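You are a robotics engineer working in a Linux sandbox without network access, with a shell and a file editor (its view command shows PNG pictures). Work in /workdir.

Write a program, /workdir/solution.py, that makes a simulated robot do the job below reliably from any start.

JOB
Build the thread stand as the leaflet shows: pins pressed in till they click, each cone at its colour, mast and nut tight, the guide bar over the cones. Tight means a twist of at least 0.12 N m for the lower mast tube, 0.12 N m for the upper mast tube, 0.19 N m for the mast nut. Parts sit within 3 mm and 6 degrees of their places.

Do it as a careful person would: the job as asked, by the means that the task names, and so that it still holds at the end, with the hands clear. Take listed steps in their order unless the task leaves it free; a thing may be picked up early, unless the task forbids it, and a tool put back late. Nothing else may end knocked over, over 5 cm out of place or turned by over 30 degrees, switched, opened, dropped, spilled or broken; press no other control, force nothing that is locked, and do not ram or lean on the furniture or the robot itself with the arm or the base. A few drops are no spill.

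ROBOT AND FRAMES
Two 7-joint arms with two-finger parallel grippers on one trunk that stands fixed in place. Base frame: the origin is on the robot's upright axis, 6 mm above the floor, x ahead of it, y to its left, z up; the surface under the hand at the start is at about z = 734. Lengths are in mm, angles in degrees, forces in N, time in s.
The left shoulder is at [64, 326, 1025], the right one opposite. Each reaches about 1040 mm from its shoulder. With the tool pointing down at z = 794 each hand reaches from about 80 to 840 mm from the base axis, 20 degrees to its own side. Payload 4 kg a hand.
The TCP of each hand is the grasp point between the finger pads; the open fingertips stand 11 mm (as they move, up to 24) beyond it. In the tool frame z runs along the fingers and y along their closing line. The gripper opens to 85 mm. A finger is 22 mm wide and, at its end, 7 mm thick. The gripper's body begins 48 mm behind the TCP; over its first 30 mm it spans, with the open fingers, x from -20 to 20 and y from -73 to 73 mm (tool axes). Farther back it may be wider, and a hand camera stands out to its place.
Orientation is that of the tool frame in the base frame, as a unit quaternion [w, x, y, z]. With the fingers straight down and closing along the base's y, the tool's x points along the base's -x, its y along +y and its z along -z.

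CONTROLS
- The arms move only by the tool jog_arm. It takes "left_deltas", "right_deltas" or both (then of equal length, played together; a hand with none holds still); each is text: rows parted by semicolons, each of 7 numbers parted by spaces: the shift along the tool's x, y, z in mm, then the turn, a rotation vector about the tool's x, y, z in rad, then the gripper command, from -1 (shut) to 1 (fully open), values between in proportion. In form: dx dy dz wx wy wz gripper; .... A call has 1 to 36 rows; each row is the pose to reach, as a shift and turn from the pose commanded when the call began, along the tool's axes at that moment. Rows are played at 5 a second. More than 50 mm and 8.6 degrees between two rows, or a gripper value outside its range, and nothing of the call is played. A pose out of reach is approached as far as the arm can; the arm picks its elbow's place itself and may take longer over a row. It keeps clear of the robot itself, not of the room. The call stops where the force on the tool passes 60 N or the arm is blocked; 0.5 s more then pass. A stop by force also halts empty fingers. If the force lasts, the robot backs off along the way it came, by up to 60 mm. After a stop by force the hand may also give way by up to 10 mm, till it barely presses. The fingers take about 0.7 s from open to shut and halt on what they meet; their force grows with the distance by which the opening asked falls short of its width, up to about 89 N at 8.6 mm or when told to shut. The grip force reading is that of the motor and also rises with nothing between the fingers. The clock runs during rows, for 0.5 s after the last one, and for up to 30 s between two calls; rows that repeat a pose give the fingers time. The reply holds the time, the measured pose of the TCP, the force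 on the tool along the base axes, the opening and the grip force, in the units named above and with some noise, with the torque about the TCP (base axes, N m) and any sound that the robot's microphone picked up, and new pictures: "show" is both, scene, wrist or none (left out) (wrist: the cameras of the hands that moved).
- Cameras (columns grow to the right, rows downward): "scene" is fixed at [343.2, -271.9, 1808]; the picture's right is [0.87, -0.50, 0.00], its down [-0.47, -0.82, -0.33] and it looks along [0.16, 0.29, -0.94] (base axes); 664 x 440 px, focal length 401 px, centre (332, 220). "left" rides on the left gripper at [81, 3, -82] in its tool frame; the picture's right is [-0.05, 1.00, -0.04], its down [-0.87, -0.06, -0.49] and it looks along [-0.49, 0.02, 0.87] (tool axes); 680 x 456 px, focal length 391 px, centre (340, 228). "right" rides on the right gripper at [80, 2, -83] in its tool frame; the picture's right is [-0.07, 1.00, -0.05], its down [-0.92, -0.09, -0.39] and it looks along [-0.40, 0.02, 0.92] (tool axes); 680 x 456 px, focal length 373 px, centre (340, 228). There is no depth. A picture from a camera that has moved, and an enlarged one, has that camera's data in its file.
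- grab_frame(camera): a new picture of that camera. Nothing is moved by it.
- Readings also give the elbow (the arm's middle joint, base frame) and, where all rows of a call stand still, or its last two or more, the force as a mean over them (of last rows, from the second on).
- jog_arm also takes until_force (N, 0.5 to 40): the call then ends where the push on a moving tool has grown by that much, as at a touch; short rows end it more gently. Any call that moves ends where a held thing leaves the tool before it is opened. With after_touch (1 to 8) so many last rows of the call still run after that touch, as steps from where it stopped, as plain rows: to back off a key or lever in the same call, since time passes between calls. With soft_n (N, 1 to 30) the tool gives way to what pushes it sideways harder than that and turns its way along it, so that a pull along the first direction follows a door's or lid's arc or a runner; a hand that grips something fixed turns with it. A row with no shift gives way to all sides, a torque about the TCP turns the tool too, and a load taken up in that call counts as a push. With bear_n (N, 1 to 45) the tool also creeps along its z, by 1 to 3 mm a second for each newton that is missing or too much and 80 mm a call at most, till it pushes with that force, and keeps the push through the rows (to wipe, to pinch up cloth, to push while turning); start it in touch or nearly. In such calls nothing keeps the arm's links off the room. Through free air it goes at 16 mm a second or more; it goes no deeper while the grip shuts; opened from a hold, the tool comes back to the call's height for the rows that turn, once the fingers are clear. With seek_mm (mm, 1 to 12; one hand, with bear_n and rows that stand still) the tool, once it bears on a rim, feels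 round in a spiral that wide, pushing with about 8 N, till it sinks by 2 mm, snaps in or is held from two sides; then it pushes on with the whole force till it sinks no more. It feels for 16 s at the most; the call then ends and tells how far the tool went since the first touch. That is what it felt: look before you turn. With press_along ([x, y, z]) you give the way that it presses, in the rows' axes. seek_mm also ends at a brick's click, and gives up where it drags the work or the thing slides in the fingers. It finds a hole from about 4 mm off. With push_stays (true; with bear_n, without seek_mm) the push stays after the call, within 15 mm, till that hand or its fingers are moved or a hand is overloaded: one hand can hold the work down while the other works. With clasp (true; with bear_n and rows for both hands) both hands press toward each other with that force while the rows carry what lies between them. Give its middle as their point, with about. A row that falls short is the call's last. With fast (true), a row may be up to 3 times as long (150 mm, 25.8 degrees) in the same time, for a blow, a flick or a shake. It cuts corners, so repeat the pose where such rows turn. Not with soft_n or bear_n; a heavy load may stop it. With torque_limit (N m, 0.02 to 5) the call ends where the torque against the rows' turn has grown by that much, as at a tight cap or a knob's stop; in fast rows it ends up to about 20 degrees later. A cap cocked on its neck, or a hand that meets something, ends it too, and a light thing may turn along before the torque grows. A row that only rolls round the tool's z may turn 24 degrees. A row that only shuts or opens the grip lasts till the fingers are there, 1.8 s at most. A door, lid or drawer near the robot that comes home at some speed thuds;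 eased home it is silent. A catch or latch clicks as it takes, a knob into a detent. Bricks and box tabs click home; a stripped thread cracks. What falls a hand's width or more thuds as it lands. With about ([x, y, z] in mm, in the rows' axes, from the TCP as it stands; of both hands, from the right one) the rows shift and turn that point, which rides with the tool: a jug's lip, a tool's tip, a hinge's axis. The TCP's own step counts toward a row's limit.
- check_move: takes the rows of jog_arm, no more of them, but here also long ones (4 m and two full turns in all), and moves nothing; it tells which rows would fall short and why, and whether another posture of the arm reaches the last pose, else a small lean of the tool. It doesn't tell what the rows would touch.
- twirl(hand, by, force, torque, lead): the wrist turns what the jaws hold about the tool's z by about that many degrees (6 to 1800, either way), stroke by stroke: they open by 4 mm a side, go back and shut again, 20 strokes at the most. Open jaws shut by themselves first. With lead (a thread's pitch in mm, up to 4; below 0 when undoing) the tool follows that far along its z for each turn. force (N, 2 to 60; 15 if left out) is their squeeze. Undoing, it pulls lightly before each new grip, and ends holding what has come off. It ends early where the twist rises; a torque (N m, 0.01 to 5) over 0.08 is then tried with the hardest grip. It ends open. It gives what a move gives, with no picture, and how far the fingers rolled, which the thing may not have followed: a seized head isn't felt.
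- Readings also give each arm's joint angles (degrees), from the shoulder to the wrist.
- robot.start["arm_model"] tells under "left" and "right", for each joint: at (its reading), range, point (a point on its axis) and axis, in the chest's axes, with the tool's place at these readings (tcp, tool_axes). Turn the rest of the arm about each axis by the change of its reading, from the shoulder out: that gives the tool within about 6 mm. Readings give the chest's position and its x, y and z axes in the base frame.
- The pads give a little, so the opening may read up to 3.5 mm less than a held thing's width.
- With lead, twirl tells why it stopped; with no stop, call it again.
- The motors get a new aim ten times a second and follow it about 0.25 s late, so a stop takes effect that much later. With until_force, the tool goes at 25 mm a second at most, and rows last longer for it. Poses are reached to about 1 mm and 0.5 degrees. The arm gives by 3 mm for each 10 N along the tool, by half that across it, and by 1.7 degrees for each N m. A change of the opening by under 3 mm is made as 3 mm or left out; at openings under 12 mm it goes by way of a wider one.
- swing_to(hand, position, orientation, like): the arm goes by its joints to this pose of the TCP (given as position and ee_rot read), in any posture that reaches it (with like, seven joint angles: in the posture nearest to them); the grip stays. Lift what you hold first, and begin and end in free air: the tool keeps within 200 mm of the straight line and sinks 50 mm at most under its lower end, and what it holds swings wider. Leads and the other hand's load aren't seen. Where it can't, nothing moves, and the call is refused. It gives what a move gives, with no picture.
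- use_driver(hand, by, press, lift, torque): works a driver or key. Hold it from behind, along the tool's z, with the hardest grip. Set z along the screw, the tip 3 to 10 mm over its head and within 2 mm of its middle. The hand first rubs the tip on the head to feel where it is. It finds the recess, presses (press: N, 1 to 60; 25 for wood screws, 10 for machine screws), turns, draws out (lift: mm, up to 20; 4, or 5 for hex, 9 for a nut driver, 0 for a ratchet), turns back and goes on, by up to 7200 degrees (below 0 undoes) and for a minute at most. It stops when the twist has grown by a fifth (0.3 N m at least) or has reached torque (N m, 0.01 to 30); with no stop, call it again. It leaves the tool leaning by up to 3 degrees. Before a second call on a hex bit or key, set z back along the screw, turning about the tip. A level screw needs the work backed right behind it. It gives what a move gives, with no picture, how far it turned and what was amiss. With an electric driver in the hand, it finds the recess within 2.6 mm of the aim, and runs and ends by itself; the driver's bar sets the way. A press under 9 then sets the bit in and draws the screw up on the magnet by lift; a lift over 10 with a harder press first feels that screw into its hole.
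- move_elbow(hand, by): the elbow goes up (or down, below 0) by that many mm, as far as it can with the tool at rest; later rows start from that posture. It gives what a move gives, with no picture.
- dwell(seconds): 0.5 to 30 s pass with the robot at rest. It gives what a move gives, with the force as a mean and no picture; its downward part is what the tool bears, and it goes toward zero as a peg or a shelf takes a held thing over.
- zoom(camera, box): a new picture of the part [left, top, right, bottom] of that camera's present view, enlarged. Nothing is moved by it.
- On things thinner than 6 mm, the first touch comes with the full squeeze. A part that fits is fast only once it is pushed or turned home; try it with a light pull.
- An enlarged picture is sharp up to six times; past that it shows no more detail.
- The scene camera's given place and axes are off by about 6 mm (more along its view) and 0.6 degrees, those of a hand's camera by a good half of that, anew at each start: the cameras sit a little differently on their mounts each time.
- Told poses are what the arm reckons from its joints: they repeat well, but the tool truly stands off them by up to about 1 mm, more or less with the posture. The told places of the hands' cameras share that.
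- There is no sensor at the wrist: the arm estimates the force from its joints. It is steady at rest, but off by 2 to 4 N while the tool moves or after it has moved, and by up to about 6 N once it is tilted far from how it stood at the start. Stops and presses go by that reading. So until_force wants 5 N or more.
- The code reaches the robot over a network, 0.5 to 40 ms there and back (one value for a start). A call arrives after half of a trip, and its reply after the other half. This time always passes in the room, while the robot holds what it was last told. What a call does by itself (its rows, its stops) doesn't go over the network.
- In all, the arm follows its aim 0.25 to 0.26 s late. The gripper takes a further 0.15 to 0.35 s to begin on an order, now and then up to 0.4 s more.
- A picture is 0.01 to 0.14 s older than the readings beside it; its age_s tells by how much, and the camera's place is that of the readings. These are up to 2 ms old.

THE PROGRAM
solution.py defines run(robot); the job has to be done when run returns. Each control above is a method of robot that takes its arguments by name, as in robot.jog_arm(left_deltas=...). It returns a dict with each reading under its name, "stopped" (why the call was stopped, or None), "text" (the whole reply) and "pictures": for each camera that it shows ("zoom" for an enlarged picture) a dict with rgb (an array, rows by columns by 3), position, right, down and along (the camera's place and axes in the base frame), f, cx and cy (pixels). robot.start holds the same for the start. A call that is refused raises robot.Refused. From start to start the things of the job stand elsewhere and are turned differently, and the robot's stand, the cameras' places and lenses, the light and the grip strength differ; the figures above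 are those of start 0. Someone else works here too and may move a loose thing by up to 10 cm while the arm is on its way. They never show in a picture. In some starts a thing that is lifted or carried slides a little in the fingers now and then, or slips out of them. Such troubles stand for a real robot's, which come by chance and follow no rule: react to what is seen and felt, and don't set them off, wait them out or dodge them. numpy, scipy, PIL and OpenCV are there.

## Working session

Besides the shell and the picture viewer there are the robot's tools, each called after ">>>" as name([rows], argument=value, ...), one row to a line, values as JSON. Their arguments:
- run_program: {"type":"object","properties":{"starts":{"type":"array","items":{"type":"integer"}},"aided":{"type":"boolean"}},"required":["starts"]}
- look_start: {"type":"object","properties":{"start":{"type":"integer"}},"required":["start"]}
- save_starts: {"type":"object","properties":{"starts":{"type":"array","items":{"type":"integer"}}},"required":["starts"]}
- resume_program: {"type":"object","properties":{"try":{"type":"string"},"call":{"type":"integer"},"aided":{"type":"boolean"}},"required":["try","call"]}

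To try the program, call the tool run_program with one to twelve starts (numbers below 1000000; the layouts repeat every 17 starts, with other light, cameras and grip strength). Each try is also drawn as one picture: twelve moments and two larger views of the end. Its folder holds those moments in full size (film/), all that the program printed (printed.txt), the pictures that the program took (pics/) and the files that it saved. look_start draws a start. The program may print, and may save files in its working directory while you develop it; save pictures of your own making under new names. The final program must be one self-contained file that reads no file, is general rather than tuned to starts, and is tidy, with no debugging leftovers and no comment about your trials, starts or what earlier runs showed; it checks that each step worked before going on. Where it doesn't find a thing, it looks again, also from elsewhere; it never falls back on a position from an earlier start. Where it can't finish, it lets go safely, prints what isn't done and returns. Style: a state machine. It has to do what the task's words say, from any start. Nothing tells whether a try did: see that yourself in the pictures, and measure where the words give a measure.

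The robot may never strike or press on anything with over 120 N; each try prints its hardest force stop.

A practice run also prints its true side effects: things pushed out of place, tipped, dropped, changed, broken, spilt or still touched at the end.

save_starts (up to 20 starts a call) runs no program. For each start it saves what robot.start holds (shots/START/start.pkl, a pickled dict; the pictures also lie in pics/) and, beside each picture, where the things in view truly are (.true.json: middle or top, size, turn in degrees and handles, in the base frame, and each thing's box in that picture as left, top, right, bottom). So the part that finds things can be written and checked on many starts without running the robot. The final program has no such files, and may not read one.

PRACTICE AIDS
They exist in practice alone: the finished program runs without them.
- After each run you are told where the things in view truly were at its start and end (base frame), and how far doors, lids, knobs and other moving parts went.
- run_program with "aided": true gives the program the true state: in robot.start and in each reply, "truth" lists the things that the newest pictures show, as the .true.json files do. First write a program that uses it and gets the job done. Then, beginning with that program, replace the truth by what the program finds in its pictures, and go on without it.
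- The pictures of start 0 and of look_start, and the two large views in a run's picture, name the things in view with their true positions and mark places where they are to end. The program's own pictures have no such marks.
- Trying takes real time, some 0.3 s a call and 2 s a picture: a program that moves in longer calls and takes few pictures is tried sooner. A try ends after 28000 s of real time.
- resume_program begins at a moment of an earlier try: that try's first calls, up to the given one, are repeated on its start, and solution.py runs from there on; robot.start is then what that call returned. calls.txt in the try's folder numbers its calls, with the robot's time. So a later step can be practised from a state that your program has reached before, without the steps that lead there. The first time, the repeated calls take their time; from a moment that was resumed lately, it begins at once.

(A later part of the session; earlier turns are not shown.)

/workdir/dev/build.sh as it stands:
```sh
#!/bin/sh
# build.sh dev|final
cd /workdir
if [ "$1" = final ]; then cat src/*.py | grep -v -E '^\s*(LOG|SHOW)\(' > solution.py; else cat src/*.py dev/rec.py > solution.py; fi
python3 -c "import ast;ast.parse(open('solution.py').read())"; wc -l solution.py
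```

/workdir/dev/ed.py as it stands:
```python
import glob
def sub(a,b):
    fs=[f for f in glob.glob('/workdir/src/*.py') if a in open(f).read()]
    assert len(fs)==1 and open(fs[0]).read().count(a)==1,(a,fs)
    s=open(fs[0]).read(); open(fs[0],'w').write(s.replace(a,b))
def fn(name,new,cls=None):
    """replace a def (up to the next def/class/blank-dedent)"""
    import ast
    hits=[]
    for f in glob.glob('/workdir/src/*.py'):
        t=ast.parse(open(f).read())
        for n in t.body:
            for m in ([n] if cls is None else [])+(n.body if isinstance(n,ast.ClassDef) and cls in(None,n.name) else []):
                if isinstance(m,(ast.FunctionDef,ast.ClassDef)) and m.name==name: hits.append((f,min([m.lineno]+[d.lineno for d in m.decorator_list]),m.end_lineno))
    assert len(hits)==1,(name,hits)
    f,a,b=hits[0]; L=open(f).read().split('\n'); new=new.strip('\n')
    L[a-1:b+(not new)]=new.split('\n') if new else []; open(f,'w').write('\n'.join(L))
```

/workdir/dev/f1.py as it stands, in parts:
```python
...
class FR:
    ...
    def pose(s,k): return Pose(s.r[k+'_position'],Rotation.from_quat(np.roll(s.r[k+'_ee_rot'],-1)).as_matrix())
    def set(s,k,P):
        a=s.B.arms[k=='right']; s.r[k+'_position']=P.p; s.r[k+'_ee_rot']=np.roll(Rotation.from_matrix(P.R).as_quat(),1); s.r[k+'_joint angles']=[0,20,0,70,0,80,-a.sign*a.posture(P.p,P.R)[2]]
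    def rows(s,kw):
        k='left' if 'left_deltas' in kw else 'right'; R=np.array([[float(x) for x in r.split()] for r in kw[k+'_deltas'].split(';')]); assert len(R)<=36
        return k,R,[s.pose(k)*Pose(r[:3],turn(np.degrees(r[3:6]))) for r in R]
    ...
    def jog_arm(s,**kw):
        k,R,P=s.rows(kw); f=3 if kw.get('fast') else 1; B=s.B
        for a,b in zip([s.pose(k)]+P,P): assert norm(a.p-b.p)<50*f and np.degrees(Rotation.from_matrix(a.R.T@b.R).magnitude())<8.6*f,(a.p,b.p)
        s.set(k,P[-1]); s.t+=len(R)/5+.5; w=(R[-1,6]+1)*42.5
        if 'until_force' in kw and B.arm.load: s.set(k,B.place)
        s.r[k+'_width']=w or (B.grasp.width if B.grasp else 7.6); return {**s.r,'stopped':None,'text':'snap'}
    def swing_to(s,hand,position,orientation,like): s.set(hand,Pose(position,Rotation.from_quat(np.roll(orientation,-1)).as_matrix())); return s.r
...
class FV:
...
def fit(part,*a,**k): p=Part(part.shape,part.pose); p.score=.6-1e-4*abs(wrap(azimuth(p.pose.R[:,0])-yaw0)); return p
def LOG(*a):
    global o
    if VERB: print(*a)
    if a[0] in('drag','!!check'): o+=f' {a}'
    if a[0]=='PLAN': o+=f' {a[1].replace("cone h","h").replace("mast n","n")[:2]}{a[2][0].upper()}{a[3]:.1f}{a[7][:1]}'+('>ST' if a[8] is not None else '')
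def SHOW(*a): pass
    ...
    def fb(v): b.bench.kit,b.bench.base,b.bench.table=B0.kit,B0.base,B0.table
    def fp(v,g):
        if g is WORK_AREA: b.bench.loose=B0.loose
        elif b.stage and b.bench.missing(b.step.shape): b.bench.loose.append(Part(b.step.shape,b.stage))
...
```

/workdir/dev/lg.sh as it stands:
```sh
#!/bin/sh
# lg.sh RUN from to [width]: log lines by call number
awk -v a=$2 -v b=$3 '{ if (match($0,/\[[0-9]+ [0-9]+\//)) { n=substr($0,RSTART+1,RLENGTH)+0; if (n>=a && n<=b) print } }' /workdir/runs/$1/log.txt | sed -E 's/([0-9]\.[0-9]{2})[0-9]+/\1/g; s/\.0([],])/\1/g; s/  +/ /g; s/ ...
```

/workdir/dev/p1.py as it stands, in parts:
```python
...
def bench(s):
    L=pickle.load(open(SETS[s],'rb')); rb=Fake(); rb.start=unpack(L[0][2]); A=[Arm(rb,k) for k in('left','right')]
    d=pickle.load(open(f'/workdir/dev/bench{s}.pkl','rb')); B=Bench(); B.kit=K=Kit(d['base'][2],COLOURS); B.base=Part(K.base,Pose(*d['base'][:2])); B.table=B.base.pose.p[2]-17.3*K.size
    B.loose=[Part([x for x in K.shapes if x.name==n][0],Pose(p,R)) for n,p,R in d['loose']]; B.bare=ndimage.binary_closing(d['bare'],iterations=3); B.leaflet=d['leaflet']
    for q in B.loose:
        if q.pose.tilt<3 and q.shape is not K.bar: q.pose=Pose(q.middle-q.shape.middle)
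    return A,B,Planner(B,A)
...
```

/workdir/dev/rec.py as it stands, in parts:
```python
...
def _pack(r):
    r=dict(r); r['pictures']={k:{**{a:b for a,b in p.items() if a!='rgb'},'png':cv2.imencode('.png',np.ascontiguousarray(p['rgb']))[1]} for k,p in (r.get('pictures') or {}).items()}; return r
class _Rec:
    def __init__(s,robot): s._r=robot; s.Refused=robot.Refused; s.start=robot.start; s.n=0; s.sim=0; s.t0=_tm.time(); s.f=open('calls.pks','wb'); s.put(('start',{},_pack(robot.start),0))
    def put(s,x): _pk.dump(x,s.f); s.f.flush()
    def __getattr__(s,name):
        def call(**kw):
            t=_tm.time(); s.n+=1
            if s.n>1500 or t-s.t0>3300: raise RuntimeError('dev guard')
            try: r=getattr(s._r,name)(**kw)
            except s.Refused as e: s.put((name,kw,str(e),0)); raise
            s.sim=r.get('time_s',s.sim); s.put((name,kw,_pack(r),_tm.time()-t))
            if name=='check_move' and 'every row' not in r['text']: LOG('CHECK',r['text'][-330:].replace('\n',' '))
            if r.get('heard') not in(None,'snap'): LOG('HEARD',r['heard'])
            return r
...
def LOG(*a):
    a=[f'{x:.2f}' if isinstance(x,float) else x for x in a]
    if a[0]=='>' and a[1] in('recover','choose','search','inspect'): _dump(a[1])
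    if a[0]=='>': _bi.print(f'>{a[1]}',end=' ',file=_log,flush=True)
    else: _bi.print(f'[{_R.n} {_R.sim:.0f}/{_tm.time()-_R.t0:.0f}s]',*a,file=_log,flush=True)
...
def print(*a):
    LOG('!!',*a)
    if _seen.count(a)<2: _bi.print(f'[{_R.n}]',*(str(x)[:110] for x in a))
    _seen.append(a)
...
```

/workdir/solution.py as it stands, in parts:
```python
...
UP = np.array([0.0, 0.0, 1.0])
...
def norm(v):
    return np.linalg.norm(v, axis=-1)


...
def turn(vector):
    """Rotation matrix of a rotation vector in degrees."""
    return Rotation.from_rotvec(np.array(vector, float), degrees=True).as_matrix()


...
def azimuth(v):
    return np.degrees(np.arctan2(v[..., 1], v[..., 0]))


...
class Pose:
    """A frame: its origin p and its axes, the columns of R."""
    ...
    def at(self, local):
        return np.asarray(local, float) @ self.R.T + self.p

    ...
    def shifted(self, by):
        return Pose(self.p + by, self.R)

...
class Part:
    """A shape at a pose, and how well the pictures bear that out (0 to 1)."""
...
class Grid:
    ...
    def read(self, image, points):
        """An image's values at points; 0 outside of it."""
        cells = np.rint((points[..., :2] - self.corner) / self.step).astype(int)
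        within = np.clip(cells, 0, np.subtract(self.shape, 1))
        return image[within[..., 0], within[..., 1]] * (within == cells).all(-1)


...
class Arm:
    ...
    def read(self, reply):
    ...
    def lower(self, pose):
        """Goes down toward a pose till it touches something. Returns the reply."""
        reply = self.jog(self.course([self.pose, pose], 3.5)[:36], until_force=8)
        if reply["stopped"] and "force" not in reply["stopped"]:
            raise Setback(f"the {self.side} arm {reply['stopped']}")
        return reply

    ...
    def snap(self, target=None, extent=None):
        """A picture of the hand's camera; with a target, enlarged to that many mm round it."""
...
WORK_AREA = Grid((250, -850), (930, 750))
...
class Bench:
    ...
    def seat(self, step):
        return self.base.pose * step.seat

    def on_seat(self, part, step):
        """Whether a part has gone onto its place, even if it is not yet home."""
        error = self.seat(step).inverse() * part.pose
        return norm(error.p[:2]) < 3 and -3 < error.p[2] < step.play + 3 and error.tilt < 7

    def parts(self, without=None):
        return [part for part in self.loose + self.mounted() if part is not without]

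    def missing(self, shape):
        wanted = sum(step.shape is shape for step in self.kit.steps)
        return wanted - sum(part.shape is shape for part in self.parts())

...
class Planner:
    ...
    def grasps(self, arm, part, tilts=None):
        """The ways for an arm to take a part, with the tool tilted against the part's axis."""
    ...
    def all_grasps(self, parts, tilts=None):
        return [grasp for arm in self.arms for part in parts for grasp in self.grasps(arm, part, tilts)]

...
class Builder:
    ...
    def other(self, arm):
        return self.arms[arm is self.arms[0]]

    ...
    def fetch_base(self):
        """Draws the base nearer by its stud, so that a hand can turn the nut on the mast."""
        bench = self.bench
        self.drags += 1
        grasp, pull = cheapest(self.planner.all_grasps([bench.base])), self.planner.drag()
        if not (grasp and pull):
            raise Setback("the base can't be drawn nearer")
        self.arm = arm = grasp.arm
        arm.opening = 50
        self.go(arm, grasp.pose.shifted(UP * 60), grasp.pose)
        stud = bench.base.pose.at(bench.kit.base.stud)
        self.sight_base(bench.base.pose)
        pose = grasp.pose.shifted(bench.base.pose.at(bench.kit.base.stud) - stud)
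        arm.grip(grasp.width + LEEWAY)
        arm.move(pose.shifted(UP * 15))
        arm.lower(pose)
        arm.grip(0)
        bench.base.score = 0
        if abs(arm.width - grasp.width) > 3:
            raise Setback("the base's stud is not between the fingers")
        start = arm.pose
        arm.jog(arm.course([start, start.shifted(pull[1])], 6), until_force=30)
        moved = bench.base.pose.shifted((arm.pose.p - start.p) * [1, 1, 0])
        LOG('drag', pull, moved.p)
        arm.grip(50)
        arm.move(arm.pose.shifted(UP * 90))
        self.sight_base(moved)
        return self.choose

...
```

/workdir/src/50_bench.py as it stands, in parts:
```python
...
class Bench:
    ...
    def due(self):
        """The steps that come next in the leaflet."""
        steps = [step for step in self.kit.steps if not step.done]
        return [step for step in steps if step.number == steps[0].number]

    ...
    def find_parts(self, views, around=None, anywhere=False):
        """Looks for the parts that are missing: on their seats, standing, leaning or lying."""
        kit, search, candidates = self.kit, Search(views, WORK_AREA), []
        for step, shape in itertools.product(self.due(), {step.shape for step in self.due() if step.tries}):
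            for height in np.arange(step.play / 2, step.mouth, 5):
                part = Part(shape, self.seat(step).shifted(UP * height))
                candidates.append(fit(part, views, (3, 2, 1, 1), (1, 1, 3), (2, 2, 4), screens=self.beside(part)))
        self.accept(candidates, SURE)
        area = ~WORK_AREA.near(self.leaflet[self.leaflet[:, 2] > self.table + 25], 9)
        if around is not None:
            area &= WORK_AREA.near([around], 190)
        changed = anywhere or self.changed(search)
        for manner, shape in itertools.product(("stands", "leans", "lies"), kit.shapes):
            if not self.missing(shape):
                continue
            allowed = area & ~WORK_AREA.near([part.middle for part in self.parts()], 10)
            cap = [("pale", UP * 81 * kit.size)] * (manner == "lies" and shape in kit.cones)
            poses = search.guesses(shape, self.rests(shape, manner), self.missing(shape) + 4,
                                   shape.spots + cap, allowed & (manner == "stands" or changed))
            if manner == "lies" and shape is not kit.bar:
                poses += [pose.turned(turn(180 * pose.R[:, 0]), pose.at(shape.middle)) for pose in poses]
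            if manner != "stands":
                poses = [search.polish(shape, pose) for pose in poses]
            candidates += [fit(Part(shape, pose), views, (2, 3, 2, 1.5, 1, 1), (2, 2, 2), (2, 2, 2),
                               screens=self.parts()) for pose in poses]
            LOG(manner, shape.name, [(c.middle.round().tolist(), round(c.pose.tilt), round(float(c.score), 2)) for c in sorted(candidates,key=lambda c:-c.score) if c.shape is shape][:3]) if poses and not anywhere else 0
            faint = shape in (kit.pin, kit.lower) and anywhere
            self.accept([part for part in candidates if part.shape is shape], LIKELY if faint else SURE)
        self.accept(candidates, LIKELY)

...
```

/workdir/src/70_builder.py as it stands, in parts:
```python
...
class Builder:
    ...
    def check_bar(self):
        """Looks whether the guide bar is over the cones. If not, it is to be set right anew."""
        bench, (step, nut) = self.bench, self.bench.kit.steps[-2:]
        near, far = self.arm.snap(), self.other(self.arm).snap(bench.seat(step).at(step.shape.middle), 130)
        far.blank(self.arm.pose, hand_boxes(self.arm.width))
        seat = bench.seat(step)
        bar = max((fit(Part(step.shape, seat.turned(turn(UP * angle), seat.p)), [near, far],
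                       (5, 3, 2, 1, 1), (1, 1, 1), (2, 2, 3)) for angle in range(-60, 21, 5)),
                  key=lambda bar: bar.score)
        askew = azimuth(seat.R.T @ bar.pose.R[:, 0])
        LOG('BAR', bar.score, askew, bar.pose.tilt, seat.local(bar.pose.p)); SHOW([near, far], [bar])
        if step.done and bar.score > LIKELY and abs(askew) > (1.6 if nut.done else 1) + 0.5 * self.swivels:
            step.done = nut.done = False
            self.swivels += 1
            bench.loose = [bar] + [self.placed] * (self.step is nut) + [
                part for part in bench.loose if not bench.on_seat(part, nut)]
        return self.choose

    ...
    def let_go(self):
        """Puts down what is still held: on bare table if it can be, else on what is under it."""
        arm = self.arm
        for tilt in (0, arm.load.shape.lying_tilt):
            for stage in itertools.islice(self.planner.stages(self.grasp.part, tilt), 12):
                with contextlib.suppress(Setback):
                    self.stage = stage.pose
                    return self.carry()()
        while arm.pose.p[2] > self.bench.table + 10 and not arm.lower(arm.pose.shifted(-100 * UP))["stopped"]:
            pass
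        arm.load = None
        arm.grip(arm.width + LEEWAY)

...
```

```bash
cd /workdir; cat > /tmp/e.py <<'E'
exec(open('/workdir/dev/ed.py').read())
sub('self.planner.all_grasps([bench.base])','self.planner.grasps(bench.base)')
sub('''            step.done = nut.done = False
            self.swivels += 1
            bench.loose = [bar] + [self.placed] * (self.step is nut) + [
                part for part in bench.loose if not bench.on_seat(part, nut)]
''','''            bench.loose += [bar, self.placed] if nut.done else [bar]
            step.done = nut.done = False
            self.swivels += 1
''')
sub('''        while arm.pose.p[2] > self.bench.table + 10 and not arm.lower(arm.pose.shifted(-100 * UP))["stopped"]:
            pass
''','''        for _ in range(4):
            if arm.lower(arm.pose.shifted(-100 * UP))["stopped"]:
                break
''')
sub('''        for step, shape in itertools.product(self.due(), {step.shape for step in self.due() if step.tries}):
            for height in np.arange(step.play / 2, step.mouth, 5):
''','''        lost = {step.shape for step in self.due() if step.tries and self.missing(step.shape)}
        for step, shape in itertools.product(self.due(), lost):
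            for height in np.arange(step.play / 2, min(step.mouth, 24), 5):
''')
E
python3 /tmp/e.py
python3 - <<'E'
s=open('/workdir/dev/f1.py').read()
s=s.replace("""    def fp(v,g):
        if g is WORK_AREA: b.bench.loose=B0.loose""","""    def fp(v,around=None,anywhere=False):
        if around is None: b.bench.loose=B0.loose""").replace("'text':'snap'}","'text':'snap','heard':'snap' if 'bear_n' in kw else None}")
open('/workdir/dev/f1.py','w').write(s)
s=open('/workdir/dev/rec.py').read()
s=s.replace("""            try: r=getattr(s._r,name)(**kw)
""","""            try: r=_inject(s._r,kw) if name=='jog_arm' and _due(kw) else getattr(s._r,name)(**kw)
""").replace("""            return r
        return call
""","""            for x in r.get('truth') or []: _T[:]=[y for y in _T if not(y['name']==x['name'] and norm(np.subtract(y['centre'],x['centre']))<12)]+[{**x,'n':s.n}]
            if name=='twirl' and _B.step.number==8 and 'truth' in s.start: _barlog()
            return r
        return call
_T=[]; _state=['']; _dropped=set(); _rng=np.random.default_rng()
def _barlog():
    b=_B.bench; st=b.kit.steps[-2]; seat=b.seat(st); far=_B.other(_B.arm).snap(seat.at(st.shape.middle)-UP*60,190)
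    p=max((fit(Part(st.shape,seat*Pose(R=turn(UP*a))),[far],(5,3,2,1,1),(1,1,1),(2,2,3)) for a in range(-20,11,5)),key=lambda p:p.score)
    LOG('barlog',p.score,azimuth(seat.R.T@p.pose.R[:,0]),[(x['name'][:12],x['yaw'],x['tilt']) for x in _T if x['n']==_R.n and any(k in x['name'] for k in('guide bar','stand base','tube','nut')) and 'board' not in x['name']])
def _due(kw):
    a=_B.arm; k=a.side+'_deltas'
    return _state[0]=='carry' and k in kw and kw[k].count(';')>8 and _B.step not in _dropped and (_dropped.add(_B.step) or _rng.random()<_INJECT.get(_B.step.number,0))
def _inject(rb,kw):
    k=_B.arm.side+'_deltas'; rows=kw[k].split(';'); n=int(len(rows)*_rng.uniform(.4,.95)); rows=[r if i<n-3 else ' '.join(r.split()[:6]+[str(min(1,(_B.arm.width+14)/42.5-1))]) for i,r in enumerate(rows[:n])]
    rb.jog_arm(**{k:';'.join(rows+rows[-1:]*2)}); r=dict(rb.jog_arm(**{k:'0 0 0 0 0 0 -1'})); r['stopped']='INJECTED DROP of the '+_B.step.shape.name; return r
""").replace("""    if a[0]=='>': _bi.print(""","""    if a[0]=='search' and _B.step: a=[*a,'TRUTH',[(x['name'][:10],x['centre'],x['tilt']) for x in _T if x['n']>_R.n-16 and 'board' not in x['name'] and {'pin':'pin','cone holder':'holder','mast nut':'nut'}.get(_B.step.shape.name,_B.step.shape.name[:3]+'' if _B.step.number!=5 else _B.step.shape.name.split()[0]+' th') in x['name'] and all(norm(p.middle-x['centre'])>6 for p in _B.bench.parts())]]
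    if a[0]=='>': _state[0]=a[1]
    if a[0]=='>': _bi.print(""")
open('/workdir/dev/rec.py','w').write(s)
s=open('/workdir/dev/build.sh').read()
s=s.replace("else cat src/*.py dev/rec.py > solution.py; fi",'else cat src/*.py dev/rec.py > solution.py; echo "_INJECT={$2}" >> solution.py; fi')
open('/workdir/dev/build.sh','w').write(s)
E
for i in 0 1; do timeout 550 python3 dev/f1.py $i > /tmp/f$i.txt 2>&1 & done; wait; cat /tmp/f0.txt /tmp/f1.txt | cut -c1-260 | head -50
```

```text
The thread stand is built.
17: piL0.7u>ST piL0.2u>ST piL0.2u>ST piL0.2u>ST loR1.5u>ST loL0.5u>ST hoL0.3u>ST hoL1.1u>ST hoL0.9u>ST hoL0.3u>ST blR1.4u>ST grR0.5u>ST yeR0.3u>ST reR0.1u>ST upR1.4u>ST upL0.8u>ST guL0.5u>ST nuL2.0u>ST nuL0.6u>ST nuL0.6u>ST sim 474s real 19s
The thread stand is built.
20: ('drag', (15, array([-11.49,   9.64,   0.  ])), array([703.06, 203.53, 767.48])) piL0.6u>ST piL0.5u>ST piL0.2u>ST piL0.2u>ST loL2.4u>ST loL0.4u>ST hoL0.8u>ST hoL1.8u>ST hoL0.3u>ST hoL0.1u>ST blR3.6u>ST grR3.0u>ST yeL2.9u>ST reR2.2u>ST upR2.8u>ST upL1.3u>ST
The thread stand is built.
22: piL0.5u>ST piL0.1u>ST piL0.1u>ST piL0.1u>ST loR0.4u>ST hoL0.5u>ST hoL0.3u>ST hoL0.3u>ST hoL0.3u>ST blR0.4u>ST grR3.8u>ST grL0.2u>ST yeR0.4u>ST reR0.1u>ST upR0.1u>ST guL0.6u>ST nuR0.8u>ST nuR0.3u>ST sim 494s real 29s
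The thread stand is built.
24: piL0.5u>ST piL0.1u>ST piL0.1u>ST piL0.1u>ST loR2.3u>ST loL0.9u>ST hoL0.2u>ST hoL0.1u>ST hoL0.2u>ST hoL0.1u>ST reL2.3u>ST yeR1.7u>ST grR0.6u>ST blR0.2u>ST upR2.0u>ST upL1.4u>ST guL1.3u>ST nuL2.7u>ST nuL1.3u>ST nuL1.3u>ST sim 476s real 16s
The thread stand is built.
26: piL0.7u>ST piL0.2u>ST piL0.1u>ST piL0.1u>ST loR1.4u>ST hoL0.6u>ST hoL0.4u>ST hoL0.3u>ST hoL0.3u>ST blR0.9u>ST grR0.6u>ST yeR0.8u>ST reR0.6u>ST upR1.2u>ST upL0.5u>ST guL0.4u>ST nuL1.0u>ST nuL0.2u>ST sim 451s real 18s
The thread stand is built.
28: ('drag', (65, array([-61.08,  22.23,   0.  ])), array([653.2 ,  75.62, 748.89])) piL1.0u>ST piL0.3u>ST piL0.1u>ST piL0.1u>ST loR2.2u>ST loL0.8u>ST hoL0.7u>ST hoL1.3u>ST hoL0.2u>ST hoL1.1u>ST blR1.4u>ST grR0.7u>ST yeR1.0u>ST reR0.2u>ST upR2.0u>ST upL1.3u>ST
The thread stand is built.
30: piL0.7u>ST piL0.2u>ST piL0.1u>ST piL0.1u>ST loR1.4u>ST loL0.4u>ST hoL0.3u>ST hoL0.2u>ST hoL0.3u>ST hoL0.2u>ST blR3.2u>ST blL0.4u>ST grR0.8u>ST yeR0.1u>ST reR0.6u>ST upR1.4u>ST upL0.4u>ST guL0.8u>ST nuL1.8u>ST nuL0.1u>ST nuL0.1u>ST sim 522s real 31s
The thread stand is built.
32: piL0.5u>ST piL0.2u>ST piL0.2u>ST piL0.2u>ST loR0.7u>ST hoL0.5u>ST hoL0.2u>ST hoL0.3u>ST hoL0.3u>ST blR1.2u>ST grR0.4u>ST yeR0.2u>ST reR0.1u>ST upR1.1u>ST upL0.5u>ST guL0.3u>ST nuL1.4u>ST nuL0.2u>ST sim 463s real 19s
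The thread stand is built.
19: piR1.5u>ST piL1.9u>ST piL1.2u>ST piL1.1u>ST loR0.4u>ST hoR0.9u>ST hoR1.4u>ST hoR2.6u>ST hoL1.5u>ST blR0.5u>ST grR4.9u>ST grR0.2u>ST yeR0.1u>ST reR0.1u>ST upR0.1u>ST guL1.2u>ST guR1.2u>ST nuR0.2u>ST nuR0.2u>ST sim 528s real 27s
The thread stand is built.
21: piL0.9u>ST piL0.2u>ST piL0.1u>ST piL0.1u>ST loR0.4u>ST hoR0.9u>ST hoL0.6u>ST hoL0.3u>ST hoL0.2u>ST reR0.4u>ST yeR0.2u>ST grR0.1u>ST blR0.1u>ST upR0.1u>ST guL0.9u>ST nuR0.6u>ST nuR0.1u>ST sim 440s real 18s
The thread stand is built.
23: piL0.5u>ST piL0.2u>ST piL0.2u>ST piL0.2u>ST loR0.4u>ST hoL0.5u>ST hoL0.3u>ST hoL0.2u>ST hoL0.2u>ST blR0.5u>ST grR0.2u>ST yeR0.1u>ST reR0.1u>ST upR0.1u>ST guL0.9u>ST nuR0.5u>ST nuR0.2u>ST sim 451s real 19s
The thread stand is built.
25: piL0.5u>ST piL0.1u>ST piL0.1u>ST piL0.1u>ST loR0.4u>ST hoL0.5u>ST hoL0.1u>ST hoL0.1u>ST hoL0.2u>ST blR0.5u>ST grR0.2u>ST yeR0.1u>ST reR0.1u>ST upR0.1u>ST guL0.5u>ST nuR0.5u>ST nuR0.1u>ST sim 436s real 18s
The thread stand is built.
27: ('drag', (np.float64(60.164745068666434), array([-51.96,  30.  ,   0.  ])), array([665.  ,  46.2 , 755.19])) piL0.9u>ST piL0.5u>ST piL0.2u>ST piL0.2u>ST loR1.7u>ST loL0.8u>ST hoL0.8u>ST hoR2.1u>ST hoL1.1u>ST hoL0.3u>ST blR1.5u>ST grR0.9u>ST yeR0.8u>ST reR0
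The thread stand is built.
29: piL0.5u>ST piL0.1u>ST piL0.1u>ST piL0.1u>ST loR1.7u>ST loL0.5u>ST hoL0.2u>ST hoL0.1u>ST hoL0.3u>ST hoL0.2u>ST reR1.6u>ST yeR1.1u>ST grR0.7u>ST blR3.7u>ST upR1.5u>ST upL0.5u>ST guL0.3u>ST nuL0.9u>ST nuL0.2u>ST sim 469s real 17s
The thread stand is built.
31: ('drag', (np.float64(37.48657080065982), array([-30.31,  17.5 ,   0.  ])), array([608.82,  -3.31, 766.21])) piL1.1u>ST piL0.4u>ST piL0.2u>ST piL0.3u>ST loR1.5u>ST loL0.7u>ST hoL0.8u>ST hoL1.5u>ST hoL0.2u>ST hoL0.6u>ST blR0.9u>ST grR0.3u>ST yeR0.1u>ST reR0.
The thread stand is built.
35: piR1.5u>ST piL1.0u>ST piL0.2u>ST piL0.2u>ST loR0.4u>ST hoR1.2u>ST hoR2.4u>ST hoL0.6u>ST hoL0.1u>ST reR0.5u>ST yeR0.1u>ST grR0.1u>ST blR0.1u>ST upR0.1u>ST guL1.2u>ST nuR0.6u>ST nuR0.2u>ST sim 460s real 17s
```

```bash
cd /workdir; sed -i "s/{a\[7\]\[:1\]}'+('>ST' if a\[8\] is not None/'+('>ST' if a[10] is not None/" dev/f1.py; dev/build.sh dev
```

```text
1880 solution.py
```

>>> run_program(starts=[129,121,130,135], aided=true)

```text
start 129: the program ran to its end; ended at 1774 s after 464 calls; force stops 0; side effects: none; picture: runs/021_start129/film.png
truly, at the start (base frame, mm): thread stand base middle [717.0, 16.0, 751.0], turned 84.0 degrees; cone holder middle [550.0, 472.0, 762.0], turned -120.0 degrees; red thread cone middle [708.0, -316.0, 788.0], turned -50.0 degrees; cone holder middle [582.0, 393.0, 762.0], turned -64.0 degrees; yellow thread cone middle [487.0, -297.0, 779.0], turned 41.0 degrees; cone holder middle [578.0, 307.0, 762.0], turned -146.0 degrees; green thread cone middle [653.0, -466.0, 779.0], turned 1.0 degrees; cone holder middle [556.0, 238.0, 753.0], turned -162.0 degrees; blue thread cone middle [631.0, -359.0, 788.0], turned -74.0 degrees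; thread guide bar middle [755.0, 342.0, 753.0], turned 83.0 degrees; spool pin middle [662.0, 423.0, 785.0], turned 61.0 degrees; spool pin middle [668.0, 386.0, 785.0], turned -147.0 degrees; spool pin middle [673.0, 350.0, 785.0], turned 9.0 degrees; spool pin middle [689.0, 287.0, 783.0], turned -109.0 degrees; lower mast tube middle [668.0, -227.0, 798.0], turned -76.0 degrees; upper mast tube middle [730.0, -228.0, 806.0], turned -118.0 degrees
truly, at the end (base frame, mm): thread stand base middle [674.0, 28.0, 751.0], turned 81.0 degrees; red thread cone middle [676.0, -65.0, 803.0], turned 21.0 degrees; cone holder middle [676.0, -66.0, 773.0], turned -24.0 degrees; yellow thread cone middle [687.0, -5.0, 803.0], turned -71.0 degrees; green thread cone middle [697.0, 56.0, 803.0], turned 69.0 degrees; cone holder middle [685.0, -5.0, 773.0], turned -132.0 degrees; blue thread cone middle [706.0, 116.0, 803.0], turned 6.0 degrees; thread guide bar middle [755.0, 342.0, 753.0], turned 83.0 degrees; spool pin middle [676.0, -66.0, 782.0], turned -79.0 degrees; spool pin middle [686.0, -5.0, 782.0], turned -138.0 degrees; lower mast tube middle [641.0, 34.0, 806.0], turned 119.0 degrees; upper mast tube middle [641.0, 34.0, 908.0], turned 46.0 degrees; mast nut middle [549.0, -218.0, 754.0], turned 15.0 degrees; thread cone board middle [653.0, -286.0, 747.0], turned -96.0 degrees; spool pin board middle [684.0, 370.0, 748.0], turned -81.0 degrees
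[464] Not done: upper mast tube, guide bar, mast nut.

start 121: the program ran to its end; ended at 271 s after 220 calls; force stops 0; side effects: none; picture: runs/021_start121/film.png
truly, at the start (base frame, mm): thread stand base middle [634.0, -195.0, 752.0], turned 69.0 degrees; cone holder middle [623.0, 221.0, 763.0], turned -108.0 degrees; red thread cone middle [450.0, -564.0, 790.0], turned 93.0 degrees; cone holder middle [625.0, 139.0, 763.0], turned 70.0 degrees; yellow thread cone middle [469.0, -484.0, 790.0], turned -5.0 degrees; cone holder middle [639.0, 63.0, 763.0], turned 103.0 degrees; green thread cone middle [608.0, -714.0, 760.0], turned 164.0 degrees; cone holder middle [626.0, 2.0, 763.0], turned -77.0 degrees; blue thread cone middle [678.0, -495.0, 790.0], turned 57.0 degrees; thread guide bar middle [782.0, 113.0, 755.0], turned -101.0 degrees; spool pin middle [691.0, 179.0, 788.0], turned 3.0 degrees; spool pin middle [693.0, 140.0, 788.0], turned 166.0 degrees; spool pin middle [696.0, 101.0, 788.0], turned 7.0 degrees; spool pin middle [691.0, 35.0, 786.0], turned -147.0 degrees; lower mast tube middle [631.0, -432.0, 801.0], turned -13.0 degrees; upper mast tube middle [572.0, -406.0, 809.0], turned 145.0 degrees
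truly, at the end (base frame, mm): thread stand base middle [634.0, -195.0, 752.0], turned 69.0 degrees; cone holder middle [623.0, 221.0, 763.0], turned -108.0 degrees; red thread cone middle [450.0, -564.0, 790.0], turned 93.0 degrees; cone holder middle [625.0, 139.0, 763.0], turned 70.0 degrees; yellow thread cone middle [469.0, -484.0, 790.0], turned -5.0 degrees; cone holder middle [639.0, 63.0, 763.0], turned 103.0 degrees; green thread cone middle [608.0, -714.0, 760.0], turned 164.0 degrees; cone holder middle [626.0, 2.0, 763.0], turned -77.0 degrees; blue thread cone middle [678.0, -495.0, 790.0], turned 57.0 degrees; thread guide bar middle [782.0, 113.0, 755.0], turned -101.0 degrees; spool pin middle [691.0, 179.0, 788.0], turned 3.0 degrees; spool pin middle [693.0, 140.0, 788.0], turned 166.0 degrees; spool pin middle [696.0, 101.0, 788.0], turned 7.0 degrees; spool pin middle [616.0, -291.0, 784.0], turned -138.0 degrees; lower mast tube middle [631.0, -432.0, 801.0], turned -13.0 degrees; upper mast tube middle [572.0, -406.0, 809.0], turned 145.0 degrees
[100] Setback: the pin is not where it was
[115] Setback: the pin is not where it was
[220] Not done: pin, pin, pin, lower mast tube, cone holder, cone holder, cone holder, cone holder, red cone, yellow

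start 130: the program ran to its end; ended at 515 s after 337 calls; force stops 3, the hardest at 60 N; side effects: none; picture: runs/021_start130/film.png
truly, at the start (base frame, mm): thread stand base middle [714.0, 53.0, 745.0], turned -10.0 degrees; cone holder middle [580.0, 492.0, 756.0], turned 65.0 degrees; red thread cone middle [611.0, -244.0, 781.0], turned -53.0 degrees; cone holder middle [547.0, 372.0, 756.0], turned -146.0 degrees; yellow thread cone middle [806.0, -228.0, 781.0], turned -88.0 degrees; cone holder middle [725.0, 274.0, 752.0], turned -74.0 degrees; green thread cone middle [755.0, -403.0, 773.0], turned -122.0 degrees; cone holder middle [499.0, 292.0, 756.0], turned 121.0 degrees; blue thread cone middle [660.0, -293.0, 781.0], turned 92.0 degrees; thread guide bar middle [661.0, 406.0, 747.0], turned 75.0 degrees; spool pin middle [595.0, 450.0, 779.0], turned 147.0 degrees; spool pin middle [591.0, 413.0, 779.0], turned -6.0 degrees; spool pin middle [587.0, 377.0, 779.0], turned -107.0 degrees; spool pin middle [584.0, 340.0, 779.0], turned -171.0 degrees; lower mast tube middle [688.0, -145.0, 792.0], turned -158.0 degrees; upper mast tube middle [781.0, -118.0, 799.0], turned 129.0 degrees
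truly, at the end (base frame, mm): thread stand base middle [654.0, 63.0, 745.0], turned 1.0 degrees; cone holder middle [580.0, 492.0, 756.0], turned 65.0 degrees; red thread cone middle [611.0, -247.0, 781.0], turned -54.0 degrees; cone holder middle [547.0, 372.0, 756.0], turned -146.0 degrees; yellow thread cone middle [806.0, -233.0, 781.0], turned -89.0 degrees; cone holder middle [725.0, 274.0, 752.0], turned -74.0 degrees; green thread cone middle [755.0, -403.0, 773.0], turned -122.0 degrees; cone holder middle [498.0, 292.0, 756.0], turned 121.0 degrees; blue thread cone middle [660.0, -297.0, 781.0], turned 91.0 degrees; thread guide bar middle [661.0, 406.0, 747.0], turned 75.0 degrees; spool pin middle [746.0, 48.0, 776.0], turned 178.0 degrees; spool pin middle [685.0, 47.0, 775.0], turned 78.0 degrees; spool pin middle [624.0, 45.0, 775.0], turned -134.0 degrees; spool pin middle [699.0, 31.0, 755.0], turned 72.0 degrees; lower mast tube middle [690.0, -149.0, 792.0], turned -159.0 degrees; upper mast tube middle [783.0, -123.0, 799.0], turned 128.0 degrees
[90] Setback: the base is not where it was
[158] Setback: the pin is not on its seat
[184] Setback: the pin does not go onto its seat
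[224] Setback: the fingers met something beside the pin
[239] Setback: the pin is not where it was
[254] Setback: the pin is not between the fingers
[270] Setback: the pin is not where it was
[285] Setback: the pin is not between the fingers
[337] Not done: pin, lower mast tube, cone holder, cone holder, cone holder, cone holder, red cone, yellow cone, gre

start 135: the program ran to its end; ended at 942 s after 381 calls; force stops 0; side effects: none; picture: runs/021_start135/film.png
truly, at the start (base frame, mm): thread stand base middle [523.0, -157.0, 745.0], turned 11.0 degrees; cone holder middle [592.0, 291.0, 755.0], turned 133.0 degrees; red thread cone middle [487.0, -430.0, 781.0], turned 99.0 degrees; cone holder middle [482.0, 95.0, 755.0], turned 10.0 degrees; yellow thread cone middle [315.0, -449.0, 773.0], turned -89.0 degrees; cone holder middle [556.0, 175.0, 755.0], turned -18.0 degrees; green thread cone middle [520.0, -637.0, 773.0], turned -71.0 degrees; cone holder middle [523.0, 78.0, 755.0], turned 36.0 degrees; blue thread cone middle [423.0, -521.0, 781.0], turned 8.0 degrees; thread guide bar middle [686.0, 142.0, 748.0], turned -93.0 degrees; spool pin middle [595.0, 232.0, 777.0], turned 74.0 degrees; spool pin middle [609.0, 193.0, 779.0], turned -149.0 degrees; spool pin middle [600.0, 156.0, 779.0], turned -14.0 degrees; spool pin middle [565.0, 117.0, 777.0], turned -112.0 degrees; lower mast tube middle [588.0, -383.0, 792.0], turned 50.0 degrees; upper mast tube middle [481.0, -353.0, 800.0], turned -133.0 degrees
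truly, at the end (base frame, mm): thread stand base middle [523.0, -157.0, 745.0], turned 11.0 degrees; red thread cone middle [435.0, -192.0, 797.0], turned 130.0 degrees; yellow thread cone middle [496.0, -180.0, 797.0], turned 12.0 degrees; green thread cone middle [558.0, -169.0, 797.0], turned -10.0 degrees; blue thread cone middle [618.0, -157.0, 797.0], turned 49.0 degrees; thread guide bar middle [521.0, -147.0, 945.0], turned 11.0 degrees; lower mast tube middle [516.0, -124.0, 800.0], turned 42.0 degrees; upper mast tube middle [516.0, -124.0, 903.0], turned -141.0 degrees; mast nut middle [516.0, -124.0, 960.0], turned -11.0 degrees; thread cone board middle [485.0, -444.0, 740.0], turned -101.0 degrees; spool pin board middle [619.0, 171.0, 742.0], turned -104.0 degrees
[381] The thread stand is built.
```

```bash
cd /workdir; dev/lg.sh 021_start121 60 135 420 | head -24; echo; dev/lg.sh 021_start130 70 200 170 | grep -v -E "seen|width|place"
```

```text
>begin >survey #77 size 1.01 table 738.17 [ 634. -194.7 755.4] 0.17 22 [('yellow cone', [468, -485, 790], 0.49, 0), ('blue cone', [678, -495, 789], 0.5, 0), ('upper mast tube', [572, -406, 808], 0.51, 0), ('lower mast tube', [631, -432, 800], 0.47, 0), ('cone holder', [624, 140, 762], 0.6, 0), ('cone holder', [639, 64, 762], 0.58, 0), ('cone holder', [626, 2, 762], 0.57, 0), ('cone holder', [623, 221, 762], 0.55, 0),
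>choose #77 PLAN pin right 1.45 [686.6 33.6 818.1] lean 18.00 urg 0 None
>approach #82 seen 0.30 0.37 [ 0. -0.2 -0. ]
>take #84 width 7.60 7.65 [-17.7 -0.2 68.5]
>carry #84 place 0.20 [ 612.2 -293.9 815.9] 17.91 (485.62, 29.72, 61.03)
>align #88 base 0.87 [ 634.3 -194.4 755.4] anchor base 0.85 [-0. -1.5 -1.6]
#88 held 0.48 [-0. 0.1 -0.5] 0.74 off [ 0.3 -0.7 29.2] 7.60
>insert #90 height [-0.3 -0.1 0.3]
>fasten >press >release >verify #95 base 0.89 [ 634.4 -194.3 755.4] anchor base 0.87 [ 0.1 -2.1 -2. ]
#95 VERIFY pin 0.55 [0.3 0.1 0.1] 0.53 0.00 True
>choose #95 PLAN pin left 1.92 [690.3 97.1 819.8] lean 27.00 urg 0 None
>approach #100 seen 0.15 0.42 [ 0. -0.6 -0. ]
#100 !! Setback: the pin is not where it was
>recover >search #112 search [695.3 101.3] 4 [('cone holder', [626, 2, 762], 0.57, 0), ('cone holder', [623, 221, 762], 0.55, 0), ('cone holder', [624, 139, 762], 0.7, 0), ('cone holder', [638, 63, 762], 0.68, 0), ('guide bar', [772, 115, 754], 0.65, 1), ('pin', [693, 140, 787], 0.54, 0), ('pin', [690, 179, 788], 0.52, 0), ('pin', [695, 101, 787], 0.48, 0)] TRUTH []
>choose #112 PLAN pin left 1.64 [689.3 185. 820. ] lean 27.00 urg 0 None
>approach #115 seen 0.16 0.52 [-0.2 -0.2 -0. ]
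#115 !! Setback: the pin is not where it was
>recover >search #127 search [690.5 178.7] 4 [('cone holder', [626, 2, 762], 0.57, 0), ('cone holder', [638, 63, 762], 0.68, 0), ('cone holder', [623, 221, 762], 0.68, 0), ('cone holder', [624, 139, 762], 0.71, 0), ('guide bar', [772, 115, 754], 0.69, 1), ('pin', [693, 140, 787], 0.47, 0), ('pin', [691, 179, 787], 0.5, 0), ('pin', [695, 101, 787], 0.48, 0)] TRUTH []
>choose #127 PLAN pin left 1.71 [686.6 138.6 819.7] lean 27.00 urg 0 None
>approach #130 seen 0.16 0.47 [-0.1 -0.3 0. ]
#130 !! Setback: the pin is not where it was

>begin >survey #77 size 0.96 table 731.48 [714.4 53.2 749.2] 0.11 22 [('red cone', [611, -244, 781], 0.56, 0), ('yellow cone', [806, -228, 782], 0.5, 0), ('green cone', [
>choose >fetch_base #87 drag (70, array([-70., 0., 0.])) [651.2 53.1 749.2]
#90 !! Setback: the base is not where it was
>recover >find_base >recover >choose >fetch_base #113 drag (30, array([-26., 15., 0.])) [651.9 63. 749.1]
>choose #116 PLAN pin left 0.78 [591.9 453.6 812.2] lean 18.00 urg 0 None
>align #127 base 0.00 [654.5 62.9 749.1] anchor base 0.83 [ 0.2 1.4 -1.1]
#127 held 0.60 [ 0.9 -0.3 0.1] 0.03 off [ 1.7 0.1 27.4] 7.10
>insert #129 height [ 0.2 -0.9 6.3]
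>fasten >press #130 press 22 18 None [ 0.1 -0.4 4.8] [-1, 1.1, 19.4] None
#131 press 34 18 snap [ 1.5 -1. -0.6] [-2.8, 1.1, 32.7] None
>release >verify #137 base 0.83 [653.9 63.1 749.1] anchor base 0.83 [ 0.8 1.2 -1.1]
#137 VERIFY pin 0.60 [-0.3 -0.1 0.2] 0.96 0.00 True
>choose #137 PLAN pin left 0.35 [581.9 339.4 811.2] lean 9.00 urg 0 None
>align #146 base 0.88 [654.3 62.7 749.1] anchor base 0.84 [ 0.5 1.7 -1.2]
#146 held 0.62 [-0.3 0.1 0.1] 0.43 off [ 0.7 1. 27.4] 7.10
>insert #148 height [-0.4 0.1 -3.4]
>fasten >press #149 press 22 9 None [ -5.3 2.8 -30.7] [1.4, -0.2, 1.2] None
#150 press 34 9 None [ -5. 1.9 -31.8] [1.3, -0.5, -0.1] stopped in row 5 (left hand): the force on the tool passed its limit at 60 N (the readings are from after the stop
#151 press 45 9 None [ -4.8 0.5 -31.9] [1.6, 0.1, -1.6] stopped in row 4 (left hand): the force on the tool passed its limit at 60 N (the readings are from after the stop
#152 PUSH None [ -1.6 -0.4 -31.7] [0.5, 0.5, 0.6] stopped in row 8 (left hand): the force on the tool passed its limit at 60 N (the readings are from after the stop); the
>release >verify #158 base 0.87 [654. 62.9 749.1] anchor base 0.84 [ 0.8 1.6 -1.3]
#158 VERIFY pin 0.18 [-0.3 -1.4 0.7] 0.41 -0.00 True
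#158 !! Setback: the pin is not on its seat
>recover >search #170 stands pin [([624, 46, 784], 0, 0.13), ([685, 47, 786], 1, 0.13), ([624, 46, 785], 0, 0.13)]
#170 lies pin [([792, -71, 739], 89, 0.25), ([613, -105, 737], 99, 0.21), ([624, 46, 784], 0, 0.13)]
#170 search [680.2 47.2] 4 [('upper mast tube', [782, -118, 799], 0.58, 0), ('lower mast tube', [688, -145, 792], 0.57, 0), ('mast nut', [646, -160, 748], 0.78, 0), ('pin
>choose #170 PLAN pin left 0.42 [591.6 415.6 811.2] lean 9.00 urg 0 None
>align #179 base 0.83 [654. 63. 749.1] anchor base 0.79 [ 0.8 1.5 -1.2]
#179 held 0.59 [-0.4 -0. 0.3] 0.32 off [ 1.8 0.9 28.7] 7.10
>insert #181 height [ 0.1 -0.9 18.1]
#182 BEAR [ 1.7 -1.5 18.3]
#183 SEEK [2.7 0.3 9.5]
#184 !! Setback: the pin does not go onto its seat
>align #189 base 0.87 [654. 62.8 749.1] anchor base 0.81 [ 0.8 1.7 -1.2]
#189 held 0.59 [-0.2 0.2 -0.5] 0.40 off [-1.3 0.5 28.3] 7.10
>insert #191 height [-0. 0.3 8.2]
>fasten >press #192 press 22 10 None [0.7 0.1 4.2] [-2, 1.2, 19.4] None
#193 press 34 10 snap [ 1.8 -0.7 -1.4] [-3.7, 2, 32.9] None
>release >verify #199 base 0.88 [654. 62.6 749.1] anchor base 0.83 [ 0.8 1.8 -1.3]
#199 VERIFY pin 0.55 [-0.1 0.2 -0. ] 0.46 -0.01 True
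>choose #199 PLAN pin left 0.19 [587.7 376.7 809.7] lean 0.00 urg 0 None
```

```bash
cd /workdir; python3 dev/calls.py 021_start130 141 153 | cut -c1-200; python3 dev/calls.py 021_start130 82 90 | cut -c1-200; python3 - <<'E'
import cv2,numpy as np
def rd(r,n,k=0): return cv2.imread(f'/workdir/runs/021_start{r}/show{n:04d}.jpg')[:,680*k:680*k+680]
cv2.imwrite('/workdir/v/a.png',np.vstack([np.hstack([rd(121,100),rd(130,90)]),np.hstack([rd(130,158,0),rd(130,158,1)])]))
E
```

```text
141 jog_a l 19 {'until_force': 8} t190 p 583.1 339.2 811.2 | j -15 42 -23 98 29 36 -34 | F 0 1 -1 | w 18.1  
142 jog_a l 1  t191 p 583.1 339.2 811.1 | j -15 42 -23 98 29 36 -34 | F 0 1 -2 | w 7.1  
144 jog_a l 20 {'fast': False} t195 p 684.9 47.7 834.9 | j 12 60 -32 56 32 63 -23 | F 1 -0 -1 | w 7.1  
145 grab_frame l
146 zoom r
147 jog_a l 5 {'fast': False} t197 p 684.0 47.3 823.3 | j 12 60 -31 58 33 60 -24 | F 2 -1 -1 | w 7.1  
148 jog_a l 9 {'until_force': 8} t199 p 683.5 47.2 804.1 | j 12 61 -31 59 33 58 -24 | F 1 1 -0 | w 7.1  
149 jog_a l 5 {'bear_n': 22} t201 p 678.4 49.6 776.8 | j 12 62 -29 62 34 54 -25 | F 1 -0 1 | w 7.1  
150 jog_a l 5 {'bear_n': 34} t202 p 678.2 49.0 775.7 | j 12 62 -29 63 34 53 -26 | F 1 -0 -0 | w 7.1 stopped in row 5 (left hand): the force on the tool passed its limit at 60 N (the readings 
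151 jog_a l 5 {'bear_n': 45} t204 p 678.1 47.9 775.6 | j 13 62 -29 63 34 52 -26 | F 2 0 -2 | w 7.1 stopped in row 4 (left hand): the force on the tool passed its limit at 60 N (the readings 
152 jog_a l 8  t206 p 680.8 47.0 775.7 | j 13 62 -28 63 34 52 -26 | F 0 0 1 | w 7.1 stopped in row 8 (left hand): the force on the tool passed its limit at 60 N (the readings 
153 jog_a l 4 {'bear_n': 5} t207 p 681.0 47.0 775.7 | j 13 62 -28 63 34 51 -26 | F 1 1 10 | w 7.1  
82 grab_frame r
83 jog_a r 1  t108 p 712.2 86.3 837.9 | j 29 68 -42 54 79 65 92 | F -4 -1 -1 | w 18.5  
84 jog_a r 4 {'fast': False} t109 p 712.1 88.2 792.3 | j 29 71 -39 54 81 61 88 | F -2 -1 -1 | w 18.5  
85 jog_a r 7 {'until_force': 8} t111 p 712.0 86.4 777.8 | j 29 72 -40 55 83 60 87 | F -2 -0 -2 | w 18.5  
86 jog_a r 1  t112 p 712.1 86.8 777.9 | j 29 72 -40 55 83 60 87 | F -2 1 -1 | w 6.7  
87 jog_a r 15 {'until_force': 30} t115 p 649.2 86.9 777.9 | j 30 67 -39 69 85 61 74 | F -2 -0 -1 | w 0.0 stopped in row 12 (right hand): the held thing left the tool; the commanded pose is now th 
88 jog_a r 1  t117 p 649.0 87.0 778.0 | j 30 67 -39 69 85 61 74 | F -2 -0 -1 | w 50.4  
89 jog_a r 5 {'fast': False} t118 p 649.1 86.7 867.5 | j 29 60 -43 67 79 66 83 | F -3 -1 -1 | w 50.4  
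90 grab_frame r
```

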